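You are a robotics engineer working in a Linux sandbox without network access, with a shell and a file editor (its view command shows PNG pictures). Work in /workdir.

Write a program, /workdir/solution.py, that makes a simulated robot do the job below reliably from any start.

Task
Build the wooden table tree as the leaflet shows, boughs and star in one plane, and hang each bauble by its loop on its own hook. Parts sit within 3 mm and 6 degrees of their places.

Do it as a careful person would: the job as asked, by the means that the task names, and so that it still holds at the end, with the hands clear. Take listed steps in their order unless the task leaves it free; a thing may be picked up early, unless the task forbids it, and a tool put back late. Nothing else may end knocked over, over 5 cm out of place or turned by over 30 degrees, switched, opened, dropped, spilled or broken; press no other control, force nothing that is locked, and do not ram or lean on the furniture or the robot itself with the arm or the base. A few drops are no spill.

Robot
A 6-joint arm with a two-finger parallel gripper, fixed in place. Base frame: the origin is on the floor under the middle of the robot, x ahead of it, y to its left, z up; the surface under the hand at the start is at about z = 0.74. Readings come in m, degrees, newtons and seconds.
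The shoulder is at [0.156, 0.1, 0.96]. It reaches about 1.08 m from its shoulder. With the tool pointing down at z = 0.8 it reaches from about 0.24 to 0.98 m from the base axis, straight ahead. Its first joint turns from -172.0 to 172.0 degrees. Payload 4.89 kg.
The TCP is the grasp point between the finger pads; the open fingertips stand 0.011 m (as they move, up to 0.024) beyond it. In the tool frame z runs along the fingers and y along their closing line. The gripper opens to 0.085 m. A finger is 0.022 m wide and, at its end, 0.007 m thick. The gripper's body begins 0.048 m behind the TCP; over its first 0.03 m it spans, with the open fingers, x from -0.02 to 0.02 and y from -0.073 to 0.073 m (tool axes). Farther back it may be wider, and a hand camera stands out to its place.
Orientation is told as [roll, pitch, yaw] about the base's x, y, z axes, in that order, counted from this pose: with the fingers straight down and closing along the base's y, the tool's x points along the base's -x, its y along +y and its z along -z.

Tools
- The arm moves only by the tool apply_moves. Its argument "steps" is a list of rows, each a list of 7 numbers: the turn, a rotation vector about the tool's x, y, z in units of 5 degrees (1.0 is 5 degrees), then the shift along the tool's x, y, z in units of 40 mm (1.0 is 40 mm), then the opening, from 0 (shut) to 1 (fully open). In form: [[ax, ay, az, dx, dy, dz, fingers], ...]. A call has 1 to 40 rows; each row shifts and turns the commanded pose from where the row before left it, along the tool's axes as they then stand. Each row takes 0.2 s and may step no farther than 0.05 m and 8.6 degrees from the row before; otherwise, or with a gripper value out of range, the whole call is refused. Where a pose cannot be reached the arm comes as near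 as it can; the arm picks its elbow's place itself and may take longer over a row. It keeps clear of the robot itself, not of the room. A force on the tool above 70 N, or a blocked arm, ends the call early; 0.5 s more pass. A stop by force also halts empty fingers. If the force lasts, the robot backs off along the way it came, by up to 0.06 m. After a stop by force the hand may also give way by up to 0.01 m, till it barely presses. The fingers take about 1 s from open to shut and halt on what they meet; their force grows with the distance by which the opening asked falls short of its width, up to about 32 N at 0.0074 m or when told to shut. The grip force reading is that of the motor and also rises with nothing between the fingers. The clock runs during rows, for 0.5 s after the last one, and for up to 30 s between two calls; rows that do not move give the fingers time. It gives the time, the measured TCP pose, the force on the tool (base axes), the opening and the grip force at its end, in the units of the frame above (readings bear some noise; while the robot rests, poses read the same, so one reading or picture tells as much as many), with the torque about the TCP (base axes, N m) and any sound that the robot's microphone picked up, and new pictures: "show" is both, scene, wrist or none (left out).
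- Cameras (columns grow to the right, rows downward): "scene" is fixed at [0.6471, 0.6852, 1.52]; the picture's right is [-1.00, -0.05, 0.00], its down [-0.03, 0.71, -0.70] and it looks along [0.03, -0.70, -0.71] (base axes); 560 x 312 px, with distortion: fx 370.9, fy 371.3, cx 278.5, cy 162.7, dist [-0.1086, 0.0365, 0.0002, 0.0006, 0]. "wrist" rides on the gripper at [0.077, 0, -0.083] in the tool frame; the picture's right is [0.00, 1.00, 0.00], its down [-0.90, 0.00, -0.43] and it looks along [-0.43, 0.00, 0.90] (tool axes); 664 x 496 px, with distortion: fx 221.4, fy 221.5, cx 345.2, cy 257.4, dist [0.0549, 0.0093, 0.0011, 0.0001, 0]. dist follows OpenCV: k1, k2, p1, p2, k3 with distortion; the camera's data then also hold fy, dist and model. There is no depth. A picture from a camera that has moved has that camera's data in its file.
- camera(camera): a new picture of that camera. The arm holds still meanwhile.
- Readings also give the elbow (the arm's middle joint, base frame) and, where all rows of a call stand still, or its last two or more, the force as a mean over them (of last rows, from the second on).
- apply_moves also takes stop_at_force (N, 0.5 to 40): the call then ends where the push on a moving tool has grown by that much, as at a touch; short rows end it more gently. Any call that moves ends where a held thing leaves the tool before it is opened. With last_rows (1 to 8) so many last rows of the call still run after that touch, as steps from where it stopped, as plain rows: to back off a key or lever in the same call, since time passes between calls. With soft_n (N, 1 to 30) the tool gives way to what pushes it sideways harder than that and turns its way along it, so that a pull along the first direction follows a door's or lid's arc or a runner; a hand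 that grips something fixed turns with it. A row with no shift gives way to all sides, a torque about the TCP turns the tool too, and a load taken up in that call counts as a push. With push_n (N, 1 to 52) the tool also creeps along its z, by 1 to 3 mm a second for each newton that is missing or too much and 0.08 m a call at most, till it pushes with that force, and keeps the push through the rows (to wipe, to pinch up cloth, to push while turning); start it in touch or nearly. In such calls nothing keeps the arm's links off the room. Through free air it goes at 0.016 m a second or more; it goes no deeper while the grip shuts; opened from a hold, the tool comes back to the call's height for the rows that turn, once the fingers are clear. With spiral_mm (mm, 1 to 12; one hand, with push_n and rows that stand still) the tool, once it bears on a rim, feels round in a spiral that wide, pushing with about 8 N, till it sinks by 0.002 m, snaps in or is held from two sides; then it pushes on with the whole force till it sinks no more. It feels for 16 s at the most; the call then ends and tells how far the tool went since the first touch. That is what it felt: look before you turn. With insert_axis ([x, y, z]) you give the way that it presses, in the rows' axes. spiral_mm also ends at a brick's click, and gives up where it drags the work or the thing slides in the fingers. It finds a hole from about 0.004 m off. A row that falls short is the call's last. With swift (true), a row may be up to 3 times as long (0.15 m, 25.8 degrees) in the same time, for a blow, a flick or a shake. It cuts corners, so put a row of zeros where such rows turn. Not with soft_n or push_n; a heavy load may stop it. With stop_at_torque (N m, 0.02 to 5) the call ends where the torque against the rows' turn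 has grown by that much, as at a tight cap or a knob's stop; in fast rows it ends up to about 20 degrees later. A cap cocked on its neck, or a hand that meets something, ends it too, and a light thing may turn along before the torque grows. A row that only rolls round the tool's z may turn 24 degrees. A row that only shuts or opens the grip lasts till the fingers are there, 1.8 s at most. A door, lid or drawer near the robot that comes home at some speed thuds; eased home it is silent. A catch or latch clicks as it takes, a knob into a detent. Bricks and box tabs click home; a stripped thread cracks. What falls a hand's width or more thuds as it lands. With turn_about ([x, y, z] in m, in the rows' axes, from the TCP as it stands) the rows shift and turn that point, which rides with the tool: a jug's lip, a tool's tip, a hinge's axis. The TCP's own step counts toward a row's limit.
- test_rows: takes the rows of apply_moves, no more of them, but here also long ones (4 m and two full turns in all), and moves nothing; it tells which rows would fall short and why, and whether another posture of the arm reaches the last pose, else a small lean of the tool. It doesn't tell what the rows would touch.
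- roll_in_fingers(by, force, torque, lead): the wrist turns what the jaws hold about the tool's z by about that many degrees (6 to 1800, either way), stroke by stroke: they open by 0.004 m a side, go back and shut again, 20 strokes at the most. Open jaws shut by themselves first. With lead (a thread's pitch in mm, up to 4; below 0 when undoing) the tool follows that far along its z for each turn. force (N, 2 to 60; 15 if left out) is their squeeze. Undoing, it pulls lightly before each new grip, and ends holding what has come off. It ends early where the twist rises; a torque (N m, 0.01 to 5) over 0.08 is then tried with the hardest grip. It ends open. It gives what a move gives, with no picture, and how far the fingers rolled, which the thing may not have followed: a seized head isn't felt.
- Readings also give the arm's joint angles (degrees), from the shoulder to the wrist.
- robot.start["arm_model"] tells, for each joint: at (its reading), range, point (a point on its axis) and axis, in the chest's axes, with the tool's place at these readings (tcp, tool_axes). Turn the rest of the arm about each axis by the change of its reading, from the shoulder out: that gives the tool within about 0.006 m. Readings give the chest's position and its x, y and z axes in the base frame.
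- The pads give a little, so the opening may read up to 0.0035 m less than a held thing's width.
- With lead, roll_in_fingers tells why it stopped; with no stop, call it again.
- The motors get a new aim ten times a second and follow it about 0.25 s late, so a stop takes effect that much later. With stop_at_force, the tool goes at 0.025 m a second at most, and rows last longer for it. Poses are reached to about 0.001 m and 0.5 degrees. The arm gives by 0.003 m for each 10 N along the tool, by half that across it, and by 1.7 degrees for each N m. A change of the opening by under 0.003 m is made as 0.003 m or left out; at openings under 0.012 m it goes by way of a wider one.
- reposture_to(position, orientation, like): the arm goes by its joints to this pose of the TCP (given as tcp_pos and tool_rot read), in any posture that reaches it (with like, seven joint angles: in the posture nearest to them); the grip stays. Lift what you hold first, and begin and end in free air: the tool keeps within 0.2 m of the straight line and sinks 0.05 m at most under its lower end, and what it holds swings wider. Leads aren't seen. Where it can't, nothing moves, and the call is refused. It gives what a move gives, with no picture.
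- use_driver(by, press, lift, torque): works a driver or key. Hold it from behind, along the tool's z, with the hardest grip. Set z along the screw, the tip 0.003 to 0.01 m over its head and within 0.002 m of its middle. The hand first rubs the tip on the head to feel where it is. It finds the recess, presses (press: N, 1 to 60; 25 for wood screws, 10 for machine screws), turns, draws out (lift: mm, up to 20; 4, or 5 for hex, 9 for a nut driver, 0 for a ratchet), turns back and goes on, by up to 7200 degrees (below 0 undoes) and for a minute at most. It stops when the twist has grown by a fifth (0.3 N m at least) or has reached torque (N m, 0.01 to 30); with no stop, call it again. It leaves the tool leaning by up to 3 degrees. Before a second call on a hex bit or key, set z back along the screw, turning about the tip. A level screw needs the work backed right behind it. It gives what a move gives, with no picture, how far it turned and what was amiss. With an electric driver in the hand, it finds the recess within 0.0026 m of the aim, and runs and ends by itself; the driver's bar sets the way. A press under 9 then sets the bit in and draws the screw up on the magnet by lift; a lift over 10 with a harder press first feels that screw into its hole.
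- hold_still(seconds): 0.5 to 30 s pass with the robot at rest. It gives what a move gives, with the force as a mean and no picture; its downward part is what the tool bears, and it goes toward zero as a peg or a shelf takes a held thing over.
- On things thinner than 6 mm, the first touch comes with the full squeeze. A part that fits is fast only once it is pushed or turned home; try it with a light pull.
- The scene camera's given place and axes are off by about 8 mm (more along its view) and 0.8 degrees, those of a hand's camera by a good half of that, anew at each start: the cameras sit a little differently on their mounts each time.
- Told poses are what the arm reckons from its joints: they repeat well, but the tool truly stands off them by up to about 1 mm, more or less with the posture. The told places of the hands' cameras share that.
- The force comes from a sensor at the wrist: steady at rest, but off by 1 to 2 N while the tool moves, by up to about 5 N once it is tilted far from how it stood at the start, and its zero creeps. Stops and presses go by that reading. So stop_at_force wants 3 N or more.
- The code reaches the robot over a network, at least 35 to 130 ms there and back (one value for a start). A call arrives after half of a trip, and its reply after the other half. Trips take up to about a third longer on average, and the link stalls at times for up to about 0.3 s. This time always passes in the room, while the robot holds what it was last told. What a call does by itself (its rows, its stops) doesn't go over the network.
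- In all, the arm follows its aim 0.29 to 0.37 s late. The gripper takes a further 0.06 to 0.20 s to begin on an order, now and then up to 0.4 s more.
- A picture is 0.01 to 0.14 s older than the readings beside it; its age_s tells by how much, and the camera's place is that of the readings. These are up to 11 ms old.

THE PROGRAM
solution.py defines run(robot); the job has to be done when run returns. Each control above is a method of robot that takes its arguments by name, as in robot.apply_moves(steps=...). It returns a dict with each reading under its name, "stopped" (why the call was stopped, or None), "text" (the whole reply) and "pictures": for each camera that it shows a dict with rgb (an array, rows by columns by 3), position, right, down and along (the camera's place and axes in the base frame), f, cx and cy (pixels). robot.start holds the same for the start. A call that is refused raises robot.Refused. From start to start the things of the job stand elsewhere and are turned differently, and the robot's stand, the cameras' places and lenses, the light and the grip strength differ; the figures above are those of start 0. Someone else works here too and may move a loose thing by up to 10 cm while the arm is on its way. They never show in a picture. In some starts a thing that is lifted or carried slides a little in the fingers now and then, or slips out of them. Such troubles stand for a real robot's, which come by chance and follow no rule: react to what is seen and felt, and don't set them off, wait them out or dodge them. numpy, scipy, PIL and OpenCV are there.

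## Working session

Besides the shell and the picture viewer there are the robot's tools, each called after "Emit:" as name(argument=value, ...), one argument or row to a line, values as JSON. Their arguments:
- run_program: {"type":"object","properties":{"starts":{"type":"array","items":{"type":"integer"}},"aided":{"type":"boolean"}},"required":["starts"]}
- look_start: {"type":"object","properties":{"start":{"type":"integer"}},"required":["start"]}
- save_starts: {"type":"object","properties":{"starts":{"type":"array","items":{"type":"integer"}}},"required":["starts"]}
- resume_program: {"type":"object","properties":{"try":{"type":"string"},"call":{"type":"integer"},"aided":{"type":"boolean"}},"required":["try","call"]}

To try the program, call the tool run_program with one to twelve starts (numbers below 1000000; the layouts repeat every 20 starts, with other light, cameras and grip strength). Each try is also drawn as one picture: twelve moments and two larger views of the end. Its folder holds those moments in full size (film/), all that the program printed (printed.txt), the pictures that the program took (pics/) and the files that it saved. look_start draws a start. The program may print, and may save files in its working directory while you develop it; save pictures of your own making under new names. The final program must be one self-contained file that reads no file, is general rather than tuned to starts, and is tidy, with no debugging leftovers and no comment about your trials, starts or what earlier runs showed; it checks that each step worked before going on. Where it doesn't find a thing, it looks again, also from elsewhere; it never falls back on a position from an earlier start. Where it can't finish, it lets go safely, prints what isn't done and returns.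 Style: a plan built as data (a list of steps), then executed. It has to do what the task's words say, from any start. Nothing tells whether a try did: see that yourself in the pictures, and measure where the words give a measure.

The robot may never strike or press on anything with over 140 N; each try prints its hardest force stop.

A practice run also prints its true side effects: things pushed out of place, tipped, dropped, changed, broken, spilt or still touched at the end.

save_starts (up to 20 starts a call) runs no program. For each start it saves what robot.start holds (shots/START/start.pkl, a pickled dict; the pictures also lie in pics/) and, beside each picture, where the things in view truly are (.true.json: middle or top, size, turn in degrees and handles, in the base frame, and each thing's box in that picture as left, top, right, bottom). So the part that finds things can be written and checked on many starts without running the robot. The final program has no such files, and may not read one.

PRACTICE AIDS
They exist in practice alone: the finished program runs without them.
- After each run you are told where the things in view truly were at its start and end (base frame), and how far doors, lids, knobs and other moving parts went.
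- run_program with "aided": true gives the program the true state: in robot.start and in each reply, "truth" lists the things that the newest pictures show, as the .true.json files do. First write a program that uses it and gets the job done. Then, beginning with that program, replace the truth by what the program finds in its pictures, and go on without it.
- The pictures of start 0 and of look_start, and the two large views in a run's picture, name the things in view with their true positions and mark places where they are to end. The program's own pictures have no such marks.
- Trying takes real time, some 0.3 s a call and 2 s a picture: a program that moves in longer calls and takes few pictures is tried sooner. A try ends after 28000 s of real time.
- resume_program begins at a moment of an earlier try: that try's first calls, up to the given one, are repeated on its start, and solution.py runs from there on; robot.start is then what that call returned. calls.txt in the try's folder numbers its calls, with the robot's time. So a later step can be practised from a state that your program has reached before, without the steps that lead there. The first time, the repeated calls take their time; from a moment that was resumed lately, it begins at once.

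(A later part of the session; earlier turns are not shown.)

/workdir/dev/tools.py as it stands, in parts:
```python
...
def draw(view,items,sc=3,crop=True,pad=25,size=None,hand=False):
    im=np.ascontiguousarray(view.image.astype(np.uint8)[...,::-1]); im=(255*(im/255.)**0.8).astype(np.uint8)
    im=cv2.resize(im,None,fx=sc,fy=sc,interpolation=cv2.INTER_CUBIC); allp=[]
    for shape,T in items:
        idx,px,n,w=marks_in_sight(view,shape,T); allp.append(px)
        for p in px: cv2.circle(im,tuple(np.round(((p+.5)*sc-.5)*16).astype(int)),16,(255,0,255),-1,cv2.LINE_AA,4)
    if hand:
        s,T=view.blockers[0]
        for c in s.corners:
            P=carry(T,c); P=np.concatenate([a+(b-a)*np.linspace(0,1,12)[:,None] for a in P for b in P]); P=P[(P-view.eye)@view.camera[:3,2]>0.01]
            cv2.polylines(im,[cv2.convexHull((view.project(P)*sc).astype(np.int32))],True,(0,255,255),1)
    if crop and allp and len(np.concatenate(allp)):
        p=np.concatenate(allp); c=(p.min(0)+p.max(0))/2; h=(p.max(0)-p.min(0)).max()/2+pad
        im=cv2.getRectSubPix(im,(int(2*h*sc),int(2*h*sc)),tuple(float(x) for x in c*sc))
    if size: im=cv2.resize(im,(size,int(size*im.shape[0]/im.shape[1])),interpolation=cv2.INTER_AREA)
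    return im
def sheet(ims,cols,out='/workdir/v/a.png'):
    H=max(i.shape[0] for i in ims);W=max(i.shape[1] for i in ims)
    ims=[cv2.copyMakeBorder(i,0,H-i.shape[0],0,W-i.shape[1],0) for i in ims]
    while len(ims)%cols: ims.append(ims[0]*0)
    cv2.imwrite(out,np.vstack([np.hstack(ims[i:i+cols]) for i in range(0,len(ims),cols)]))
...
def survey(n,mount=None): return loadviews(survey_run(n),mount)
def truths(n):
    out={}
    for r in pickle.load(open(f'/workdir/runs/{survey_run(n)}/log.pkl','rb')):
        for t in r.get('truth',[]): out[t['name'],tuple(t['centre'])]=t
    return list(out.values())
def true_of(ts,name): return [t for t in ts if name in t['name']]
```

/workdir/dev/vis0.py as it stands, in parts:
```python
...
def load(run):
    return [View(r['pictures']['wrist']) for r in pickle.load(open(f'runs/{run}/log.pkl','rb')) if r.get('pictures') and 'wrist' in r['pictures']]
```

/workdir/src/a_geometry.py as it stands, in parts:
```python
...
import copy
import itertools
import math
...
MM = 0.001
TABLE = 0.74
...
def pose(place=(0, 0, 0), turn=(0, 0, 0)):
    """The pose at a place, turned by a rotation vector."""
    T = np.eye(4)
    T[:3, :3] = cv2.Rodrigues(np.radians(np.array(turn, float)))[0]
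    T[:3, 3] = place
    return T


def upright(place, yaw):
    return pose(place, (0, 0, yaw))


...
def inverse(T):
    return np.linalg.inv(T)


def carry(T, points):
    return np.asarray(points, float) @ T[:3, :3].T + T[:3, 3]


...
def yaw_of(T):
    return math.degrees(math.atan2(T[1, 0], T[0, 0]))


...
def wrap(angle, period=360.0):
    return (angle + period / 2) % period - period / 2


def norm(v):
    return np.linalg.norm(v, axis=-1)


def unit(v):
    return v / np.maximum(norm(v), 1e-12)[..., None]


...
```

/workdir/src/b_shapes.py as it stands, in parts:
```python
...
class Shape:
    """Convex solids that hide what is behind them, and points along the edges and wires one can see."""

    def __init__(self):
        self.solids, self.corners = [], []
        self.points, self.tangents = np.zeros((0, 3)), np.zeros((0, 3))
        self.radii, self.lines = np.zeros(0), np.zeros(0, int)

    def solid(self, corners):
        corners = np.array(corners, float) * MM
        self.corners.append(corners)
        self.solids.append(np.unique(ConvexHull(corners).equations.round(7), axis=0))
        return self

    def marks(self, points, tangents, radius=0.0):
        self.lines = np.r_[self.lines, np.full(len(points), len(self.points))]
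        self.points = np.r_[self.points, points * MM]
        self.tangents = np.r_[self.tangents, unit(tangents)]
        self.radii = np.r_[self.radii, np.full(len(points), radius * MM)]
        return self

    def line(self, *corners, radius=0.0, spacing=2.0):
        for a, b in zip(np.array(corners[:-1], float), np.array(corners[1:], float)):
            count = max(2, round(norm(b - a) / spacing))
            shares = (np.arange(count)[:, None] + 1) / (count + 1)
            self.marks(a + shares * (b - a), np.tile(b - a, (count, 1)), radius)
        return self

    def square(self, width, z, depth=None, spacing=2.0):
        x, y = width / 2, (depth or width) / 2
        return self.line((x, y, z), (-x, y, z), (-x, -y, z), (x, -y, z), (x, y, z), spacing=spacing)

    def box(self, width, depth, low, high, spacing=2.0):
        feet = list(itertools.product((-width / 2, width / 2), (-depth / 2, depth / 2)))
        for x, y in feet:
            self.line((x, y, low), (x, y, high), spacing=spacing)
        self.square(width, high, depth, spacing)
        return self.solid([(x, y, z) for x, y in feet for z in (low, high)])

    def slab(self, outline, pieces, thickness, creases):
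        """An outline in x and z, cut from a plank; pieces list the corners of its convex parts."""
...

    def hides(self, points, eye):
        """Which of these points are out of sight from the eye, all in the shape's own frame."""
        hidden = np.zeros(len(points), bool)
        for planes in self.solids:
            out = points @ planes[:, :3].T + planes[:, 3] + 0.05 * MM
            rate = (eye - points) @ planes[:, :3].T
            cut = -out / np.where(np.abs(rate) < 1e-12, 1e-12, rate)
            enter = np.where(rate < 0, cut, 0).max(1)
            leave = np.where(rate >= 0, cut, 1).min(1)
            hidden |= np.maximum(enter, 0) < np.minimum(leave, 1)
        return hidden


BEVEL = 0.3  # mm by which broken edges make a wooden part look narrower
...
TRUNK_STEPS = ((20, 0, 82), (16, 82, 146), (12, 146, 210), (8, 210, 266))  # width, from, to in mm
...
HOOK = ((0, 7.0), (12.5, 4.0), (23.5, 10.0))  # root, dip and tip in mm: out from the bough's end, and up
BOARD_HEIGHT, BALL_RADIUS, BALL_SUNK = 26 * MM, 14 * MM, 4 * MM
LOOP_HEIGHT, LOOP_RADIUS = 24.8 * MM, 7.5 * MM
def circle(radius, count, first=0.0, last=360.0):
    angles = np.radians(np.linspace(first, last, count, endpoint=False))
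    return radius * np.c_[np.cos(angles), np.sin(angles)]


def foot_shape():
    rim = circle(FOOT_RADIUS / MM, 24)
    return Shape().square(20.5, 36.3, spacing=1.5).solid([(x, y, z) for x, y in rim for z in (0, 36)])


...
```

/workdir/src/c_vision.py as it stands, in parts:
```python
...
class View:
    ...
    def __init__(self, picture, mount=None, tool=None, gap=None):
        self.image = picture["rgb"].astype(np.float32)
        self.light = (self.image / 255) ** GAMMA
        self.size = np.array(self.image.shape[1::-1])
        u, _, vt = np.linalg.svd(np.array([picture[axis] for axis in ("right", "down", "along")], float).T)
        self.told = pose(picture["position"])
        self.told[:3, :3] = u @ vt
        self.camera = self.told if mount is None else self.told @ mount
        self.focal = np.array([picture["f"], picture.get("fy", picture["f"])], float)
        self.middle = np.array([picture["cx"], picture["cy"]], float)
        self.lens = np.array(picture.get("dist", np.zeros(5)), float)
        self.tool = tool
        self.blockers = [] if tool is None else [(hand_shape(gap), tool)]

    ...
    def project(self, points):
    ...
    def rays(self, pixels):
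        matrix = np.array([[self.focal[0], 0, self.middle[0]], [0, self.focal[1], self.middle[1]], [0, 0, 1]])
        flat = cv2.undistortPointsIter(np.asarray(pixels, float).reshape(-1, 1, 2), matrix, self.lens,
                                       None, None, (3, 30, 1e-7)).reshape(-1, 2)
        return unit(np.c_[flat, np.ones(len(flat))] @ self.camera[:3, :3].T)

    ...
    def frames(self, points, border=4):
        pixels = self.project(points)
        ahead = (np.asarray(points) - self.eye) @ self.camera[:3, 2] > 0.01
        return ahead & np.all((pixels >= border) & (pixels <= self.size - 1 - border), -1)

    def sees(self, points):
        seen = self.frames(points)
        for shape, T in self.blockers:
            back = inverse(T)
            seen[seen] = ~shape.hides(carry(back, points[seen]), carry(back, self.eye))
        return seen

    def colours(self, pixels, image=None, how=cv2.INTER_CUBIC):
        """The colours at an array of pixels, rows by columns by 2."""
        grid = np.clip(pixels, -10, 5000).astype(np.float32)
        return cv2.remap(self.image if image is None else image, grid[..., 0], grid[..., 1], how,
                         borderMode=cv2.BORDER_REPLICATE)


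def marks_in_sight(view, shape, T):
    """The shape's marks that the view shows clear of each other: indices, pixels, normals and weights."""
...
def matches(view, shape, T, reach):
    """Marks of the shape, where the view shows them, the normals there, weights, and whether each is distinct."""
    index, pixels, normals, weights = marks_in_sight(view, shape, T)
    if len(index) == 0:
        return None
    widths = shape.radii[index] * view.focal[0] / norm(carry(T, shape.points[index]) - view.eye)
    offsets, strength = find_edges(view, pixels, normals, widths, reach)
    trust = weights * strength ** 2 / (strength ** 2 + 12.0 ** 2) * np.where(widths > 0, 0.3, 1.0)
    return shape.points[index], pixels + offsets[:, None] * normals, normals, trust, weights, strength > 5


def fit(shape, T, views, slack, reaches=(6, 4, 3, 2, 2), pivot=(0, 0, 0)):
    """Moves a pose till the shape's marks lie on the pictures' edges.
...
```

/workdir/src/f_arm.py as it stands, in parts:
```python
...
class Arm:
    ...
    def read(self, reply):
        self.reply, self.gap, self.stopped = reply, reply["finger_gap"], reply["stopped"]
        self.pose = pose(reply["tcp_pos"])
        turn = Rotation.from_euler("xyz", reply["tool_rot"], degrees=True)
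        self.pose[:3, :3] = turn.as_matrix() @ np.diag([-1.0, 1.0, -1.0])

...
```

```bash
cd /workdir; cat > dev/t11.py <<'E'
exec(open('dev/tools.py').read())
MP=pickle.load(open('dev/mounts.pkl','rb'))
for n in (0,4,5,13,17):
    ts=truths(n); L=true_of(ts,'leaflet')[0]; T=upright((*L['centre'][:2],TABLE),L['yaw']); P=carry(inverse(T),MP[n][1])
    Q=P[(np.abs(P[:,0])<.23)&(np.abs(P[:,1])<.12)&(P[:,2]>.01)&(P[:,2]<.28)]
    r=least_squares(lambda x:Q[:,1]-x[0]-x[1]*Q[:,2]-x[2]*Q[:,0],[0,0,0],loss='cauchy',f_scale=.002)
    ok=np.abs(r.fun)<.002
    print(n,L['size'],r.x[0]*1000,np.degrees(np.arctan(r.x[1:])),ok.sum(),len(P),np.percentile(Q[ok],[0.5,99.5],axis=0)[:,[0,2]].T*1000, true_of(ts,'foot')[0]['centre'], carry(inverse(T),true_of(ts,'foot')[0]['centre']))
def ortho(v,c,z,half,res):
    g=np.arange(-half,half,res); P=np.stack([c[0]+0*g[:,None]+g[None],c[1]-g[:,None]+0*g[None],np.full((len(g),len(g)),z)],-1)
    im=v.colours(v.project(P)); im[~v.sees(P.reshape(-1,3)).reshape(im.shape[:2])]=0; return np.clip(im,0,255).astype(np.uint8)[...,::-1]
ims=[]
for n in (1,4,5,9,11,12,14,19):
    V=survey(n,MP[n][0]); F=true_of(truths(n),'foot')[0]['centre']
    ims.append(ortho(V[1],F,0.776,0.46,0.002))
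sheet(ims,4)
E
python3 dev/t11.py
```

```text
0 [0.42, 0.193, 0.265] -99.72312358920698 [30.06 -0.19] 2701 3710 [[-195.55  191.12]
 [  12.3   258.57]] [0.592, 0.003, 0.758] [-0.16 -0.31  0.02]
4 [0.42, 0.193, 0.265] -99.48804897072228 [29.95  0.08] 2002 2922 [[-195.76  191.17]
 [  12.69  259.65]] [0.578, -0.181, 0.758] [-0.02 -0.28  0.02]
5 [0.42, 0.193, 0.265] -99.78179672565237 [29.8   0.04] 2044 2766 [[-194.77  190.87]
 [  12.57  260.91]] [0.33, -0.472, 0.758] [-0.02 -0.35  0.02]
13 [0.42, 0.193, 0.265] -99.66718830357476 [30.1  -0.11] 1374 1924 [[-195.41  192.69]
 [  12.06  261.71]] [0.273, -0.503, 0.758] [-0.09 -0.28  0.02]
17 [0.42, 0.193, 0.265] -99.86675386834243 [30.  -0.4] 1270 1970 [[-197.13  181.62]
 [  12.05  262.91]] [0.629, -0.006, 0.758] [-0.12 -0.31  0.02]
```

View /workdir/v/a.png

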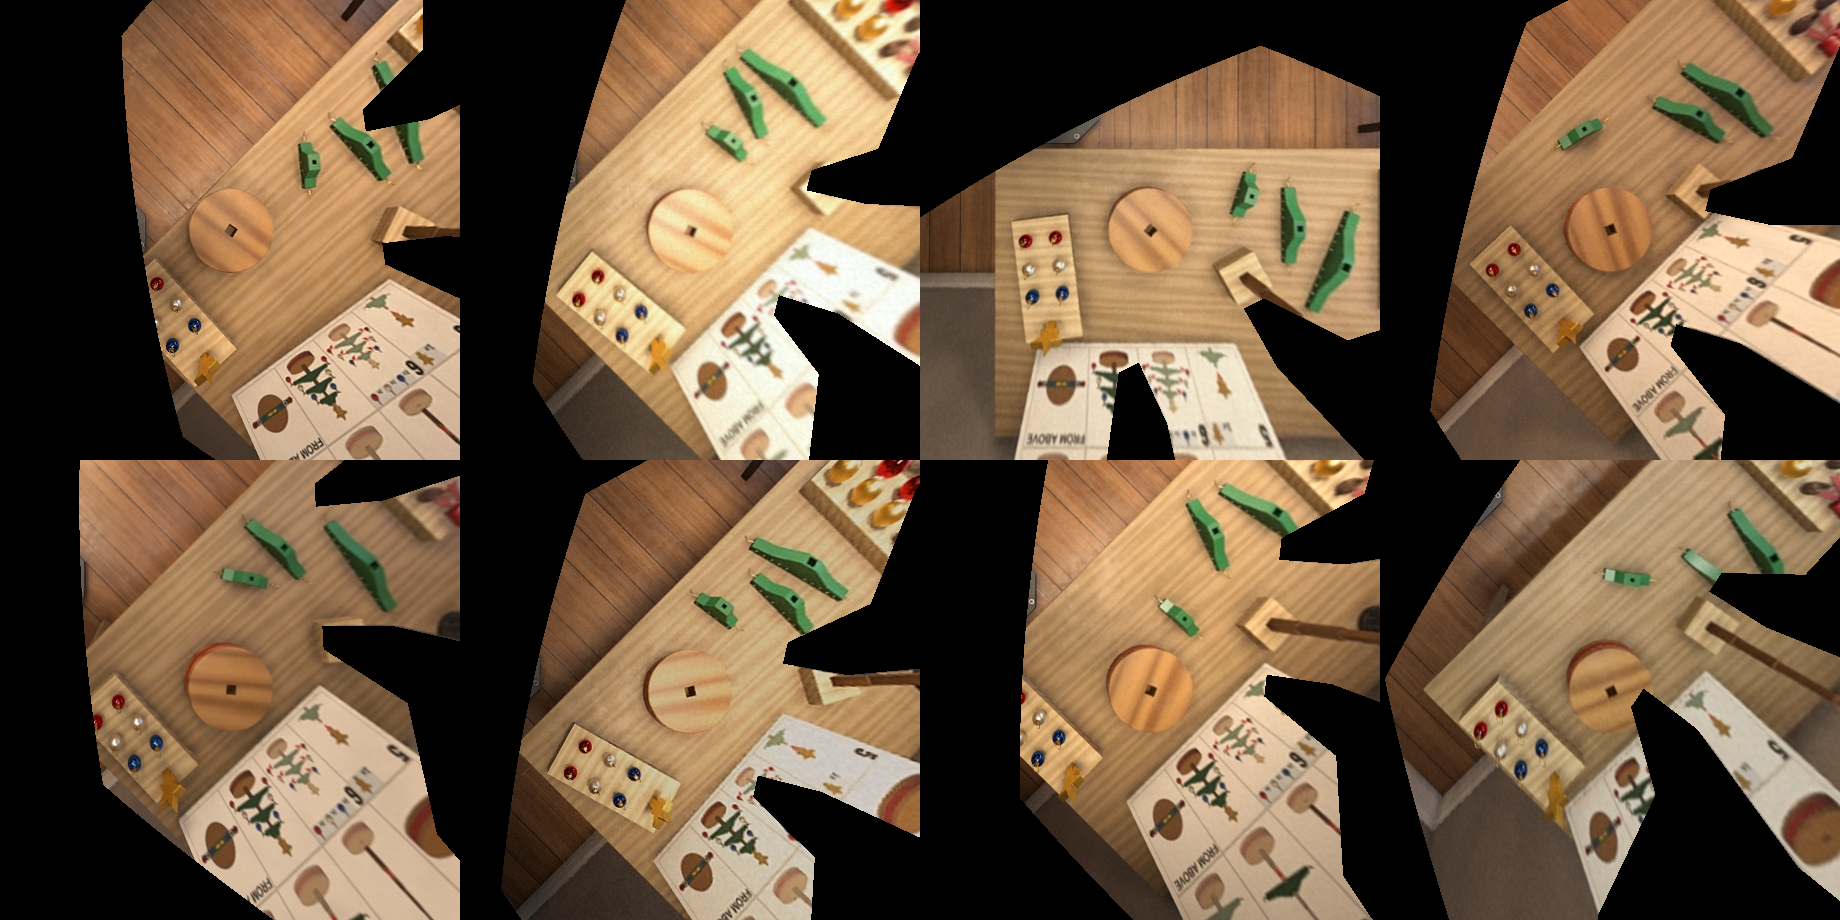

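```bash
cd /workdir; cat > dev/t12.py <<'E'
exec(open('dev/tools.py').read())
MP=pickle.load(open('dev/mounts.pkl','rb'))
ims=[]
for n in range(20):
    ts=truths(n); L=true_of(ts,'leaflet')[0]; T=upright((*L['centre'][:2],TABLE),L['yaw'])@pose((0,-.0997,0),(-30,0,0))
    V=survey(n,MP[n][0]); xs=np.arange(-.105,.21,.0008); zs=np.arange(.135,0,-.0008)
    P=carry(T,np.stack([xs[None]+0*zs[:,None],0*xs[None]+0*zs[:,None],zs[:,None]+0*xs[None]],-1))
    v=max(V,key=lambda v:v.sees(P[::20,::20].reshape(-1,3)).mean()*np.ptp(v.project(P[::20,::20].reshape(-1,3)),axis=0).prod()*(v.sees(P[::20,::20].reshape(-1,3)).mean()>.9))
    im=np.clip(v.colours(v.project(P)),0,255).astype(np.uint8)[...,::-1].copy(); cv2.putText(im,str(n),(2,14),0,.5,(255,0,0),2); ims.append(im)
sheet(ims,4)
E
python3 dev/t12.py
```

```text
(no output)
```

View /workdir/v/a.png

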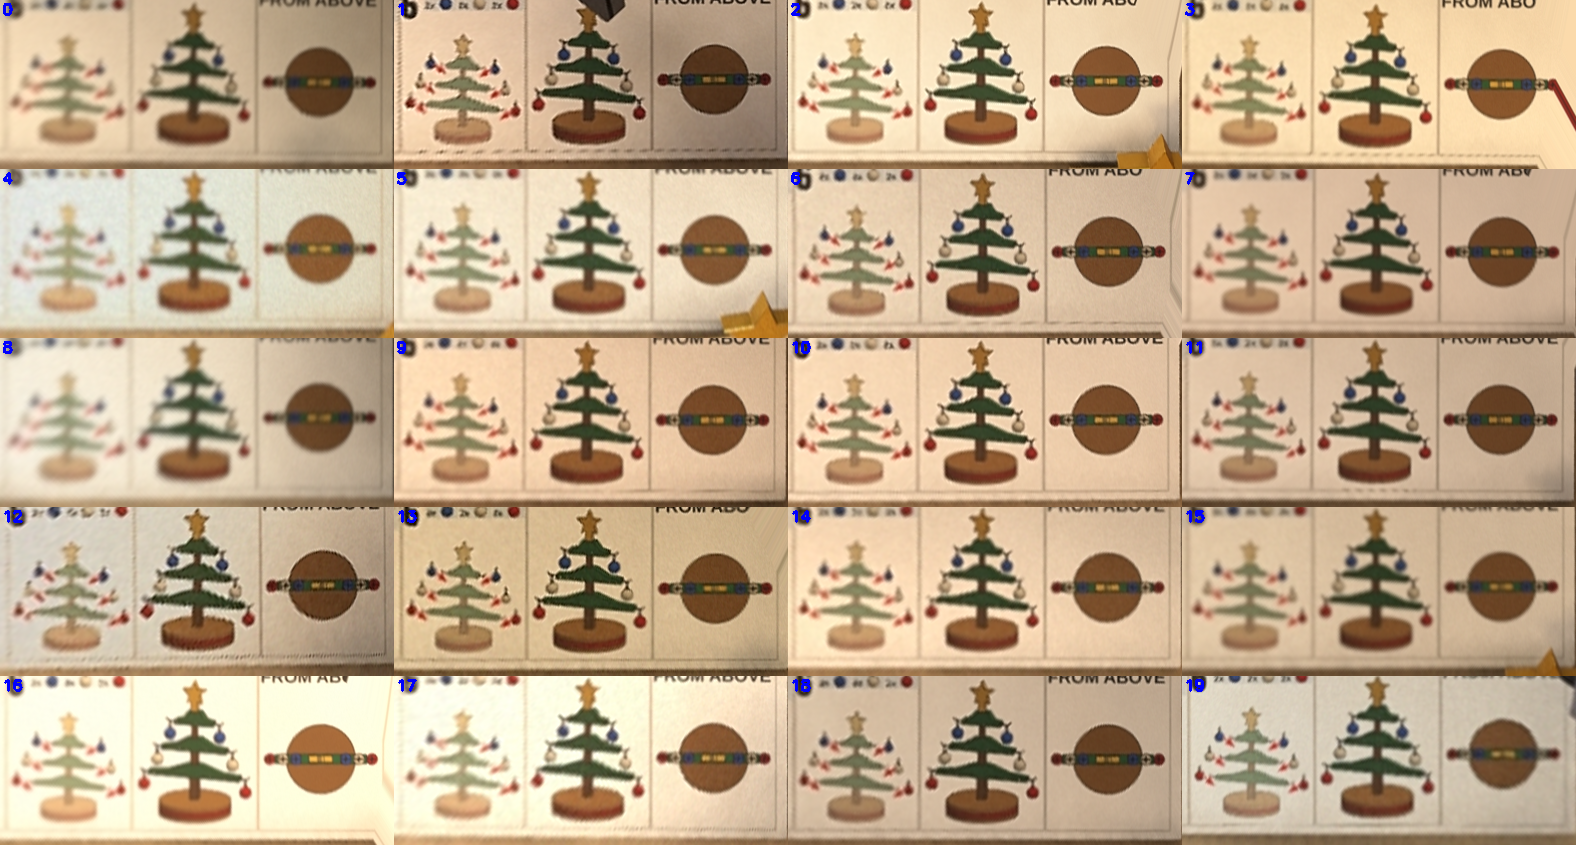

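```bash
cd /workdir
python3 - <<'E'
import re
p='src/b_shapes.py'; s=open(p).read()
s=s.replace('''    """Convex solids that hide what is behind them, and points along the edges and wires one can see."""

    def __init__(self):
        self.solids, self.corners = [], []
        self.points, self.tangents = np.zeros((0, 3)), np.zeros((0, 3))
        self.radii, self.lines = np.zeros(0), np.zeros(0, int)

    def solid(self, corners):
        corners = np.array(corners, float) * MM
        self.corners.append(corners)
        self.solids.append(np.unique(ConvexHull(corners).equations.round(7), axis=0))
        return self
''','''    """Marks along the edges and wires one can see, convex solids that hide them, and boxes to keep clear of.

    It is put together in mm.
    """

    def __init__(self, ball=0.0):
        self.ball, self.solids, self.bulk = ball, [], []
        self.points, self.tangents = np.zeros((0, 3)), np.zeros((0, 3))
        self.radii, self.lines = np.zeros(0), np.zeros(0, int)

    def solid(self, corners):
        self.solids.append(np.unique(ConvexHull(np.array(corners) * MM).equations.round(7), axis=0))
        return self

    def block(self, xs, ys, zs, turn=(0, 0, 0)):
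        spans = np.array([xs, ys, zs]) * MM
        self.bulk.append((pose(turn=turn) @ pose(spans.mean(1)), np.ptp(spans, axis=1) / 2))
        return self
''')
s=s.replace('''        self.square(width, high, depth, spacing)
        return self.solid([(x, y, z) for x, y in feet for z in (low, high)])
''','''        self.square(width, high, depth, spacing).block((-width / 2, width / 2), (-depth / 2, depth / 2), (low, high))
        return self.solid([(x, y, z) for x, y in feet for z in (low, high)])
''')
s=s.replace('''    def hides(self, points, eye):''','''    def seen_from(self, eye):
        """The shape with marks round the outline of its ball, if it has one."""
        if not self.ball:
            return self
        towards, share = unit(eye), min(self.ball / norm(eye), 0.9)
        ring = circle(1, 40) @ np.linalg.svd(towards[None])[2][1:]
        outline = self.ball / MM * (share * towards + math.sqrt(1 - share ** 2) * ring)
        return copy.copy(self).marks(outline, np.cross(towards, ring))

    def hides(self, points, eye):''')
i=s.index('def foot_shape'); 
s=s[:i]+'''def foot_shape(with_rim):
    shape = Shape().square(20.5, 36.3, spacing=1.5).solid([(x, y, z) for x, y in circle(84, 24) for z in (0, 36)])
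    for turn in (0, 45, 90, 135):
        shape.block((-85, 85), (-35, 35), (0, 36), (0, 0, turn))
    if with_rim:
        rim = circle(85, 90)
        shape.marks(np.c_[rim, np.full(90, 36.0)], np.c_[-rim[:, 1], rim[:, 0], np.zeros(90)])
    return shape


def trunk_shape():
    shape = Shape()
    for width, low, high in TRUNK_STEPS:
        shape.box(width - BEVEL, width - BEVEL, low, high, spacing=2.5)
    return shape.square(20 - BEVEL, 0)


def bough_shape(half, hole):
    right = [(half, 0), (half, 11), (0.6 * half, 15.3), (16, 34)]
    outline = right + [(-x, z) for x, z in right[::-1]]
    shape = Shape().slab(outline, [(0, 1, 2, 5, 6, 7), (2, 3, 4, 5)], 24 - BEVEL, (0, 1, 3, 4, 6, 7))
    for side in (-1, 1):
        shape.line(*[(side * (half + out), 0, up) for out, up in HOOK], radius=1.2)
    for reach, top in ((half, 15), (0.6 * half, 24), (0.3 * half + 8, 34)):
        shape.block((-reach, reach), (-12, 12), (0, top))
    return shape.block((-half - 25, half + 25), (-1.5, 1.5), (3, 11)).square(hole, 34, spacing=1.5)


def star_shape():
    left = [(-7.5, 53.6), (-28.3, 52.4), (-12.4, 39.3), (-17.4, 19.5), (-8, 25.3), (-8, 0)]
    outline = [(0, 72.7)] + left + [(-x, z) for x, z in left[::-1]]
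    pieces = [(12, 0, 1), (1, 2, 3), (10, 11, 12), (3, 4, 5), (8, 9, 10), (5, 6, 7, 8), (1, 3, 5, 8, 10, 12)]
    shape = Shape().slab(outline, pieces, 14, (0, 2, 4, 6, 7, 9, 11))
    return shape.block((-8, 8), (-7, 7), (0, 73)).block((-29, 29), (-7, 7), (19, 54))


def bauble_shape():
    """The loop stands in the plane of y and z."""
    loop = circle(LOOP_RADIUS / MM, 30, -55, 245)
    ball = [(x * math.cos(t), y * math.cos(t), 13.8 * math.sin(t))
            for x, y in circle(13.8, 10) for t in np.radians([-80, -50, -17, 17, 50, 80])]
    flat = np.zeros(len(loop))
    shape = Shape(BALL_RADIUS).solid(ball).block((-13, 13), (-13, 13), (-13, 13)).block((-2, 2), (-8, 8), (13, 33))
    return shape.marks(np.c_[flat, loop] + (0, 0, LOOP_HEIGHT / MM), np.c_[flat, -loop[:, 1], loop[:, 0]], radius=0.7)


def finger_reach(gap):
    """How far the fingertips stand beyond the TCP at an opening."""
    return (math.sqrt(57.0 ** 2 - (gap / MM / 2 - 5) ** 2) - 32) * MM


@functools.cache
def hand_shape(gap):
    """The gripper with its camera in the tool frame, a little stouter than it is."""
    shape, pad, tip = Shape(), gap / MM / 2, finger_reach(gap) / MM
    for side in (-1, 1):
        shape.solid([(x, side * y, z) for x in (-12, 12) for y, z in
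                     ((pad - 0.5, tip + 1), (pad + 9, tip + 1), (pad + 14, tip - 38), (pad - 0.5, tip - 38))])
        shape.solid([(x, side * y, z) for x in (-20, 20) for y, z in
                     ((pad - 0.5, tip - 38), (pad + 34, tip - 44), (75, -80), (5, -80))])
        for half, thick, span in ((11, 9, (tip - 19, tip)), (11, 15, (tip - 40, tip - 19)), (20, 34, (-80, tip - 40))):
            shape.block((-half, half), (side * pad, side * (pad + thick)), span)
    shape.solid(list(itertools.product((-21, 21), (-40, 40), (-80, -56))))
    shape.solid(list(itertools.product((-38, 38), (-45, 45), (-150, -72))))
    shape.block((-21, 21), (-60, 60), (-95, -48)).block((-40, 40), (-45, 45), (-310, -73))
    return shape.block((-59, 0), (-21, 21), (-129, -74)).block((0, 103), (-22, 22), (-120, -73))


FOOT, FOOT_HOLE = foot_shape(True), foot_shape(False)
TRUNK, STAR, BAUBLE = trunk_shape(), star_shape(), bauble_shape()
HOLDER = Shape().box(80, 80, 0, 30, spacing=4)
BOARD = Shape().box(116, 250, 0, 26, spacing=6)
TABLETOP = Shape().block((-2000, 2000), (-2000, 2000), (-100, 0))
LEAFLET_LEAN = 30  # it leans back along its y from its front edge, with the wall behind it
LEAFLET = (Shape().block((-225, 225), (-8, 40), (0, 316), (-LEAFLET_LEAN, 0, 0))
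           .block((-225, 225), (0, 200), (0, 20)).block((-1000, 1000), (215, 400), (0, 1500)))
'''
open(p,'w').write(s)
p='src/a_geometry.py'; s=open(p).read(); s=s.replace('import itertools','import functools\nimport itertools'); open(p,'w').write(s)
p='src/c_vision.py'; s=open(p).read()
s=s.replace('[(hand_shape(gap), tool)]','[(hand_shape(round(gap, 3)), tool)]')
s=s.replace('''    index, pixels, normals, weights = marks_in_sight(view, shape, T)
    if len(index) == 0:''','''    shape = shape.seen_from(carry(inverse(T), view.eye))
    index, pixels, normals, weights = marks_in_sight(view, shape, T)
    if len(index) == 0:''')
open(p,'w').write(s)
p='dev/tools.py'; s=open(p).read()
s=s.replace("idx,px,n,w=marks_in_sight(view,shape,T)","idx,px,n,w=marks_in_sight(view,shape.seen_from(carry(inverse(T),view.eye)),T)")
open(p,'w').write(s)
E
cat > src/d_finding.py <<'E'


# ---------------------------------------------------------------- finding things on the table

CELL = 3 * MM


def likeness(view, colour):
    """How much each pixel has of a colour, from 0 to 1."""
    red, green, blue = np.moveaxis(cv2.GaussianBlur(view.image, (0, 0), 0.8), 2, 0)
    total = red + green + blue + 30
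    if colour == "dark":
        measure = (0.9 - total / cv2.medianBlur((total / 4).astype(np.uint8), 61).clip(1) / 4) / 0.4
    elif colour == "silver":
        measure = (blue / total - cv2.medianBlur((blue / total * 400).astype(np.uint8), 61) / 400) / 0.05
        measure *= (blue < red + 10) & (green < red + 10)
    else:
        measure = {"green": (green - red + 0.02 * total) / 0.08, "red": (red - 1.8 * green) / 0.15,
                   "blue": (blue - red + 0.04 * total) / 0.12,
                   "gold": np.minimum(green - 1.8 * blue, 3 * green - 1.5 * red) / 0.1}[colour] / total
    return np.clip(measure, 0, 1).astype(np.float32)


def clear_of_hand(view):
    pixels = np.stack(np.meshgrid(*(np.arange(2, side, 4) for side in view.size)), 2)
    clear = view.sees(view.eye + 0.2 * view.rays(pixels), border=0).reshape(pixels.shape[:2])
    return cv2.resize(clear.astype(np.float32), tuple(view.size))


def stencil(length, width, yaw):
    """Weighs what lies in a rectangle against what lies round it."""
    steps = np.arange(-round(length / 2 / CELL) - 6, round(length / 2 / CELL) + 7) * CELL
    along, across = np.moveaxis(np.abs(carry(upright((0, 0, 0), -yaw), np.dstack(np.meshgrid(steps, steps, [0])))), 2, 0)[:2]
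    inside = (along <= length / 2) & (across <= width / 2)
    beyond = np.maximum(along - length / 2, across - width / 2)
    around = (beyond > 4 * MM) & (beyond < 15 * MM)
    kernel = inside / inside.sum() - around / around.sum()
    if length > 3 * width:
        ends = around & (across <= width / 2)
        kernel -= 0.5 * ends / ends.sum()
    return kernel.astype(np.float32)


def spots(views, colour, heights, length, width, around, reach):
    """Where the views agree on a patch of this colour and size at these heights: (score, x, y, yaw), best first."""
    steps = np.arange(-reach, reach, CELL)
    x, y = np.meshgrid(around[0] + steps, around[1] + steps)
    total, count = np.zeros(x.shape, np.float32), np.zeros(x.shape, np.float32)
    for view in views:
        picture = np.dstack([likeness(view, colour), clear_of_hand(view)])
        for height in heights:
            points = np.dstack([x, y, np.full(x.shape, height)])
            like, clear = np.moveaxis(view.colours(view.project(points), picture, cv2.INTER_LINEAR), 2, 0)
            weight = clear * view.frames(points) / len(heights)
            total += like * weight
            count += weight
    plan = total / (count + 0.2)
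    yaws = np.arange(0, 180, 6) if length > 1.5 * width else [0]
    scores = np.array([cv2.filter2D(plan, -1, stencil(length, width, yaw)) for yaw in yaws])
    best = scores.max(0)
    peaks = np.argwhere((best >= cv2.dilate(best, np.ones((11, 11), np.uint8))) & (best > 0.08))
    return sorted(((best[i, j], x[i, j], y[i, j], yaws[scores[:, i, j].argmax()]) for i, j in peaks), reverse=True)
E
python3 - <<'E'
p='/workdir/src/c_vision.py'; s=open(p).read()
s=s.replace('''    def sees(self, points):
        seen = self.frames(points)''','''    def sees(self, points, border=4):
        seen = self.frames(points, border)''')
open(p,'w').write(s)
E
cat > dev/t13.py <<'E'
exec(open('dev/tools.py').read())
import time
MP=pickle.load(open('dev/mounts.pkl','rb'))
K=[('foot','dark',[.776],.018,.018),('trunk','dark',[.8,.84,.88,.92,.96],.012,.012),('long','green',[.757],.224,.024),('medium','green',[.757],.16,.024),('short','green',[.757],.096,.024),('star','gold',[.805,.815],.04,.014),('red','red',[.776],.022,.022),('silver','silver',[.776],.022,.022),('blue','blue',[.776],.022,.022)]
for n in range(int(sys.argv[1]),20,2):
    ts=truths(n); V=survey(n,MP[n][0])[1:5]; F=true_of(ts,'foot')[0]['centre']; line_=f'{n:2d}'; t0=time.time()
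    for name,col,hs,l,w in K:
        S=spots(V,col,hs,l,w,F,0.55); tr=[np.array(t['centre'][:2]) for t in true_of(ts,name) if 'holder' not in t['name'] and 'capless' not in t['name']]
        d=np.array([[norm(np.array(s[1:3])-t) for t in tr] for s in S]); good=d.min(1)<0.012
        line_+=f" |{name[:3]} {min([S[i][0] for i in np.flatnonzero(good)] or [0]):.2f}{'' if good.sum()==len(tr) else '!'}/{max([S[i][0] for i in np.flatnonzero(~good)] or [0]):.2f} {d.min(0).max()*1000:.0f}"
    print(line_,round(time.time()-t0))
E
export OMP_NUM_THREADS=1; python3 dev/t13.py 0 > /tmp/a & python3 dev/t13.py 1 > /tmp/b; wait; sort -n /tmp/a /tmp/b
```

```text
 0 |foo 0.89/0.76 2 |tru 0.00!/0.45 29 |lon 0.67/0.51 8 |med 0.72/0.54 7 |sho 0.77/0.56 2 |sta 0.68/0.43 4 |red 0.73/0.66 4 |sil 0.44/0.69 2 |blu 0.72/0.34 3 2
 1 |foo 0.83/0.80 2 |tru 0.24/0.35 3 |lon 0.61/0.48 7 |med 0.68/0.56 4 |sho 0.75/0.58 1 |sta 0.63/0.44 1 |red 0.78/0.56 4 |sil 0.42/0.55 2 |blu 0.72/0.22 3 2
 2 |foo 0.93/0.75 2 |tru 0.39/0.26 0 |lon 0.64/0.50 6 |med 0.70/0.54 4 |sho 0.78/0.49 1 |sta 0.00!/0.64 16 |red 0.78/0.65 3 |sil 0.45/0.63 4 |blu 0.76/0.30 4 2
 3 |foo 0.93/0.73 3 |tru 0.34/0.47 1 |lon 0.64/0.49 7 |med 0.70/0.55 4 |sho 0.85/0.49 1 |sta 0.72/0.51 1 |red 0.64/0.68 0 |sil 0.36/0.59 3 |blu 0.65/0.23 3 2
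 4 |foo 0.82/0.87 2 |tru 0.41/0.38 1 |lon 0.72/0.50 2 |med 0.70/0.55 2 |sho 0.78/0.52 1 |sta 0.66/0.53 4 |red 0.72/0.65 2 |sil 0.23/0.65 5 |blu 0.61/0.26 3 2
 5 |foo 0.88/0.83 2 |tru 0.47/0.63 1 |lon 0.65/0.51 6 |med 0.72/0.53 2 |sho 0.77/0.54 0 |sta 0.64/0.49 5 |red 0.71/0.69 3 |sil 0.47/0.53 4 |blu 0.76/0.33 1 2
 6 |foo 0.92/0.76 1 |tru 0.44/0.33 2 |lon 0.66/0.50 6 |med 0.71/0.55 4 |sho 0.75/0.53 1 |sta 0.69/0.49 2 |red 0.65/0.75 3 |sil 0.39/0.64 3 |blu 0.69/0.45 3 2
 7 |foo 0.90/0.78 1 |tru 0.40/0.31 2 |lon 0.66/0.53 7 |med 0.74/0.56 4 |sho 0.79/0.55 2 |sta 0.69/0.56 4 |red 0.75/0.68 1 |sil 0.43/0.64 1 |blu 0.73/0.34 3 2
 8 |foo 0.85/0.77 3 |tru 0.32/0.43 5 |lon 0.67/0.50 3 |med 0.71/0.52 4 |sho 0.79/0.53 2 |sta 0.69/0.44 2 |red 0.52/0.66 4 |sil 0.30/0.65 6 |blu 0.67/0.39 4 2
 9 |foo 0.93/0.74 2 |tru 0.33/0.32 1 |lon 0.67/0.52 6 |med 0.73/0.56 4 |sho 0.84/0.56 1 |sta 0.68/0.56 1 |red 0.78/0.69 3 |sil 0.44/0.50 5 |blu 0.66/0.29 3 2
10 |foo 0.86/0.78 3 |tru 0.30/0.37 1 |lon 0.61/0.51 8 |med 0.72/0.57 5 |sho 0.73/0.58 4 |sta 0.71/0.52 1 |red 0.78/0.61 4 |sil 0.39/0.57 4 |blu 0.70/0.36 4 3
11 |foo 0.94/0.77 3 |tru 0.25/0.30 4 |lon 0.70/0.50 5 |med 0.70/0.54 2 |sho 0.84/0.53 2 |sta 0.68/0.52 1 |red 0.79/0.73 4 |sil 0.48/0.50 3 |blu 0.78/0.34 3 3
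12 |foo 0.89/0.83 2 |tru 0.28/0.28 7 |lon 0.67/0.48 8 |med 0.68/0.54 5 |sho 0.73/0.54 2 |sta 0.64/0.49 6 |red 0.77/0.67 2 |sil 0.29/0.69 4 |blu 0.66/0.28 1 3
13 |foo 0.92/0.79 1 |tru 0.24/0.60 4 |lon 0.69/0.52 5 |med 0.74/0.54 4 |sho 0.81/0.52 2 |sta 0.68/0.51 1 |red 0.77/0.72 2 |sil 0.43/0.54 4 |blu 0.67/0.23 2 3
14 |foo 0.89/0.78 2 |tru 0.35/0.30 7 |lon 0.65/0.50 4 |med 0.70/0.56 3 |sho 0.79/0.52 1 |sta 0.68/0.53 1 |red 0.71/0.68 5 |sil 0.38/0.61 1 |blu 0.69/0.31 4 3
15 |foo 0.90/0.76 2 |tru 0.33/0.33 2 |lon 0.66/0.52 4 |med 0.73/0.55 2 |sho 0.81/0.52 3 |sta 0.64/0.63 3 |red 0.74/0.65 5 |sil 0.49/0.60 5 |blu 0.76/0.38 3 3
16 |foo 0.87/0.80 3 |tru 0.39/0.23 2 |lon 0.66/0.49 7 |med 0.70/0.55 6 |sho 0.79/0.53 4 |sta 0.63/0.61 4 |red 0.71/0.68 2 |sil 0.34/0.69 4 |blu 0.69/0.26 3 3
17 |foo 0.89/0.83 2 |tru 0.48/0.35 2 |lon 0.67/0.55 4 |med 0.77/0.53 3 |sho 0.78/0.52 2 |sta 0.54/0.63 9 |red 0.78/0.67 2 |sil 0.40/0.57 3 |blu 0.68/0.24 1 3
18 |foo 0.88/0.79 1 |tru 0.46/0.46 1 |lon 0.60/0.48 6 |med 0.69/0.51 3 |sho 0.81/0.52 4 |sta 0.69/0.57 4 |red 0.75/0.73 4 |sil 0.41/0.64 3 |blu 0.72/0.23 4 3
19 |foo 0.89/0.82 4 |tru 0.42/0.27 3 |lon 0.65/0.55 5 |med 0.75/0.52 1 |sho 0.83/0.51 1 |sta 0.59/0.62 1 |red 0.78/0.71 3 |sil 0.43/0.56 2 |blu 0.79/0.44 2 3
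```

```bash
cd /workdir; python3 - <<'E'
p='/workdir/src/d_finding.py'; s=open(p).read()
s=s.replace('''    if colour == "dark":
        measure = (0.9 - total / cv2.medianBlur((total / 4).astype(np.uint8), 61).clip(1) / 4) / 0.4
''','''    if colour in ("dark", "brown"):
        measure = (0.9 - total / cv2.medianBlur((total / 4).astype(np.uint8), 61).clip(1) / 4) / 0.4
        measure *= (colour == "dark") | ((red > 1.2 * green) & (red < 2.4 * green))
''')
s+='''

@dataclasses.dataclass(frozen=True)
class Kind:
    """What a sort of part looks like: its colour at some heights over its origin, in a patch of some size."""
    name: str
    shape: Shape
    colour: str
    heights: tuple
    patch: tuple
    turns: tuple = (0,)  # the yaws to try beside the patch's own


def find(kind, views, around, reach, level, tries=5):
    """The standing things of a kind that the views show near a place, likeliest first."""
    finds = []
    for score, x, y, yaw in spots(views, kind.colour, level + np.array(kind.heights), *kind.patch, around, reach)[:tries]:
        fits = [fit(kind.shape, upright((x, y, level), yaw + turn), views, (8, 8, 0, 0, 0, 15)) for turn in kind.turns]
        finds.append((max(fits, key=lambda f: f.support), score))
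    return sorted(finds, key=lambda f: -f[0].support - f[1])
'''
open(p,'w').write(s)
p='/workdir/src/a_geometry.py'; s=open(p).read(); s=s.replace('import functools','import dataclasses\nimport functools'); open(p,'w').write(s)
E
cat > dev/t13.py <<'E'
exec(open('dev/tools.py').read())
import time
MP=pickle.load(open('dev/mounts.pkl','rb'))
K=[(Kind('foot',FOOT,'dark',(.036,),(.018,.018),(0,45)),.74),(Kind('trunk',TRUNK,'brown',(.035,.055,.085,.115,.145),(.014,.014),(0,30,60)),.745),
(Kind('long',bough_shape(112,16.8),'green',(.017,),(.224,.024)),.74),(Kind('medium',bough_shape(80,12.8),'green',(.017,),(.16,.024)),.74),(Kind('short',bough_shape(48,8.8),'green',(.017,),(.096,.024)),.74),(Kind('star',STAR,'gold',(.04,.05),(.04,.014),(0,-25,25)),.766)]+[(Kind(c,BAUBLE,c,(0,),(.022,.022),(0,60,120)),.776) for c in ('red','silver','blue')]
for n in range(int(sys.argv[1]),20,2):
    ts=truths(n); V=survey(n,MP[n][0])[1:5]; F=true_of(ts,'foot')[0]['centre']; line_=f'{n:2d}'; t0=time.time()
    for k,lev in K:
        name=k.name; S=find(k,V,F,0.55,lev,8); TT=[t for t in true_of(ts,name) if 'holder' not in t['name'] and 'capless' not in t['name']]; tr=[np.array(t['centre'][:2]) for t in TT]
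        d=np.array([[norm(s[0].pose[:2,3]-t) for t in tr] for s in S]); good=d.min(1)<0.008
        ye=max([abs(wrap(yaw_of(S[i][0].pose)-TT[0]['yaw'],90 if name in('foot','trunk') else 180)) for i in np.flatnonzero(good)] or [99])
        g=np.flatnonzero(good); b=np.flatnonzero(~good)
        f=lambda i:f'{S[i][0].support*100:.0f},{S[i][1]*100:.0f}'
        line_+=f"|{name[:3]} {f(g[:len(tr)][-1]) if len(g) else '-'}{'' if good[:len(tr)].all() else '!'}/{f(b[0]) if len(b) else ''} {d.min(0).max()*1000:.0f} {ye:.0f}"
    print(line_,round(time.time()-t0))
E
export OMP_NUM_THREADS=1; python3 dev/t13.py 0 > /tmp/a & python3 dev/t13.py 1 > /tmp/b; wait; sort -n /tmp/a /tmp/b
```

```text
 0|foo 61,89/51,72 0 0|tru 83,48/51,36 1 1|lon 96,67/49,51 1 0|med 95,72/54,54 0 0|sho 96,77/52,45 0 0|sta 87,68/51,39 1 0|red 64,73/55,66 1 14|sil 62,44!/57,69 2 47|blu 82,72/57,16 1 46 12
 1|foo 60,83/54,72 1 0|tru 84,44/54,31 1 2|lon 96,61/55,48 2 1|med 97,68/63,56 2 0|sho 96,75/69,39 1 0|sta 86,64/54,43 1 1|red 80,79/64,56 2 39|sil 69,43!/66,51 2 13|blu 88,72/55,14 1 6 12
 2|foo 61,93/52,71 1 0|tru 86,54/44,31 0 0|lon 94,64/51,50 0 0|med 97,70/61,54 1 0|sho 95,78/54,42 1 0|sta -!/46,55 16 99|red 68,80/59,65 2 43|sil -!/54,63 9 99|blu 79,76/45,30 2 14 11
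 3|foo 66,93/51,70 1 1|tru 79,50/55,30 1 0|lon 95,64/56,49 2 1|med 96,70/57,51 1 0|sho 94,85/56,39 1 0|sta 88,73/56,49 1 0|red 62,64!/65,68 2 60|sil 71,46!/64,59 61 58|blu 77,65/40,21 1 1 10
 4|foo 69,82/46,87 2 0|tru 66,56/42,47 2 34|lon 94,72/62,50 1 0|med 98,70/59,55 1 0|sho 97,78/61,51 1 0|sta 78,67/43,53 2 1|red 61,72/52,65 2 74|sil -!/52,59 153 99|blu 68,61/49,26 2 11 10
 5|foo 66,88/47,82 0 0|tru 73,57/55,63 0 1|lon 96,65/57,51 2 0|med 97,72/55,52 2 0|sho 95,77/57,39 1 0|sta 84,64/58,47 1 1|red 83,71/47,69 1 64|sil 71,48/58,49 1 7|blu 87,76/49,33 1 4 10
 6|foo 60,92/50,73 1 0|tru 76,59/60,35 1 0|lon 96,66/59,50 1 0|med 98,71/56,55 0 0|sho 97,75/59,40 0 0|sta 85,69/53,47 0 0|red 74,65/58,75 1 25|sil 73,41!/64,52 60 23|blu 82,69/45,45 1 35 9
 7|foo 55,90/41,78 1 1|tru 74,58/53,37 1 1|lon 95,66/54,53 1 0|med 97,74/46,56 1 0|sho 97,79/55,41 1 0|sta 87,70/44,54 1 1|red 75,75/68,68 1 6|sil 63,44!/43,64 0 9|blu 87,73/41,34 1 52 10
 8|foo 70,85/49,72 2 1|tru 80,46/42,26 1 0|lon 92,67/55,50 2 0|med 94,71/58,50 1 0|sho 92,79/48,40 1 0|sta 83,69/50,41 2 0|red 67,52/50,66 3 89|sil -!/46,65 276 99|blu 82,67/44,39 2 30 10
 9|foo 64,93/46,74 1 1|tru 80,52/47,24 1 0|lon 96,67/59,52 1 0|med 95,73/59,56 2 0|sho 93,84/60,48 1 0|sta 82,69/48,54 2 0|red 68,78/69,68 2 15|sil 60,44!/71,47 2 46|blu 84,66/45,28 2 18 10
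10|foo 57,86/53,74 1 1|tru 82,48/49,32 2 1|lon 96,61/52,51 3 0|med 95,72/65,57 2 0|sho 97,73/57,48 1 0|sta 88,71/52,49 2 0|red 77,78/61,61 1 71|sil 67,39!/64,57 2 50|blu 80,73/43,36 2 11 10
11|foo 69,94/50,66 2 1|tru 78,41/44,28 1 2|lon 95,70/56,50 1 0|med 95,70/55,54 2 0|sho 92,84/54,53 1 1|sta 89,69/49,50 2 0|red 74,79/77,46 2 13|sil 55,48!/60,50 2 13|blu 82,78/39,34 2 12 10
12|foo 69,89/49,83 2 1|tru 78,44/72,29 2 10|lon 96,67/60,48 2 0|med 97,68/50,54 2 0|sho 97,73/63,54 2 0|sta 89,64/56,49 1 0|red 80,77/68,63 2 2|sil -!/64,61 154 99|blu 84,66/45,28 2 3 10
13|foo 62,92/50,77 1 0|tru 80,39/47,62 1 1|lon 94,69/57,52 2 0|med 95,74/62,52 1 0|sho 96,81/51,44 1 0|sta 86,69/52,49 1 0|red 80,77/53,72 1 1|sil 47,43!/52,54 6 66|blu 90,67/54,23 1 0 10
14|foo 61,89/45,78 1 1|tru 74,55/55,26 1 0|lon 96,65/56,50 1 0|med 97,70/54,56 1 0|sho 95,79/51,46 1 0|sta 85,68/64,51 1 1|red 75,71/66,64 2 12|sil -!/55,61 287 99|blu 79,69/33,31 1 10 10
15|foo 63,90/43,76 1 1|tru 68,51/53,24 0 1|lon 97,66/44,52 2 1|med 96,73/58,55 2 0|sho 96,81/58,44 2 0|sta 74,64/50,50 1 1|red 68,74/54,65 2 14|sil -!/52,60 10 99|blu 73,76/40,38 2 75 10
16|foo 63,87/40,77 1 1|tru 75,56/45,24 2 1|lon 90,66/53,49 1 1|med 95,70/72,55 2 0|sho 92,79/54,42 2 0|sta 85,64/45,61 1 2|red 72,73/52,68 1 8|sil 43,39!/52,69 58 39|blu 78,69/37,26 1 38 10
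17|foo 66,89/49,83 1 1|tru 72,57/40,44 0 3|lon 94,67/58,55 1 0|med 94,77/53,47 1 0|sho 96,78/57,51 1 0|sta 85,54/52,61 1 1|red 81,79/41,67 2 44|sil -!/57,57 160 99|blu 75,68/57,23 1 9 10
18|foo 60,88/47,76 1 0|tru 76,62/38,49 0 3|lon 94,60/52,48 1 0|med 97,69/48,51 0 0|sho 94,81/40,52 0 0|sta 85,69/57,57 2 1|red 81,75/71,55 0 75|sil 71,44!/74,64 59 13|blu 78,74/45,23 1 15 9
19|foo 73,89/50,75 2 1|tru 84,57/63,19 1 1|lon 95,65/61,55 2 1|med 94,75/51,51 2 0|sho 93,83/60,40 2 0|sta 89,59/49,62 2 0|red 82,78/49,71 2 10|sil 67,44/45,49 2 13|blu 80,79/45,44 2 11 9
```

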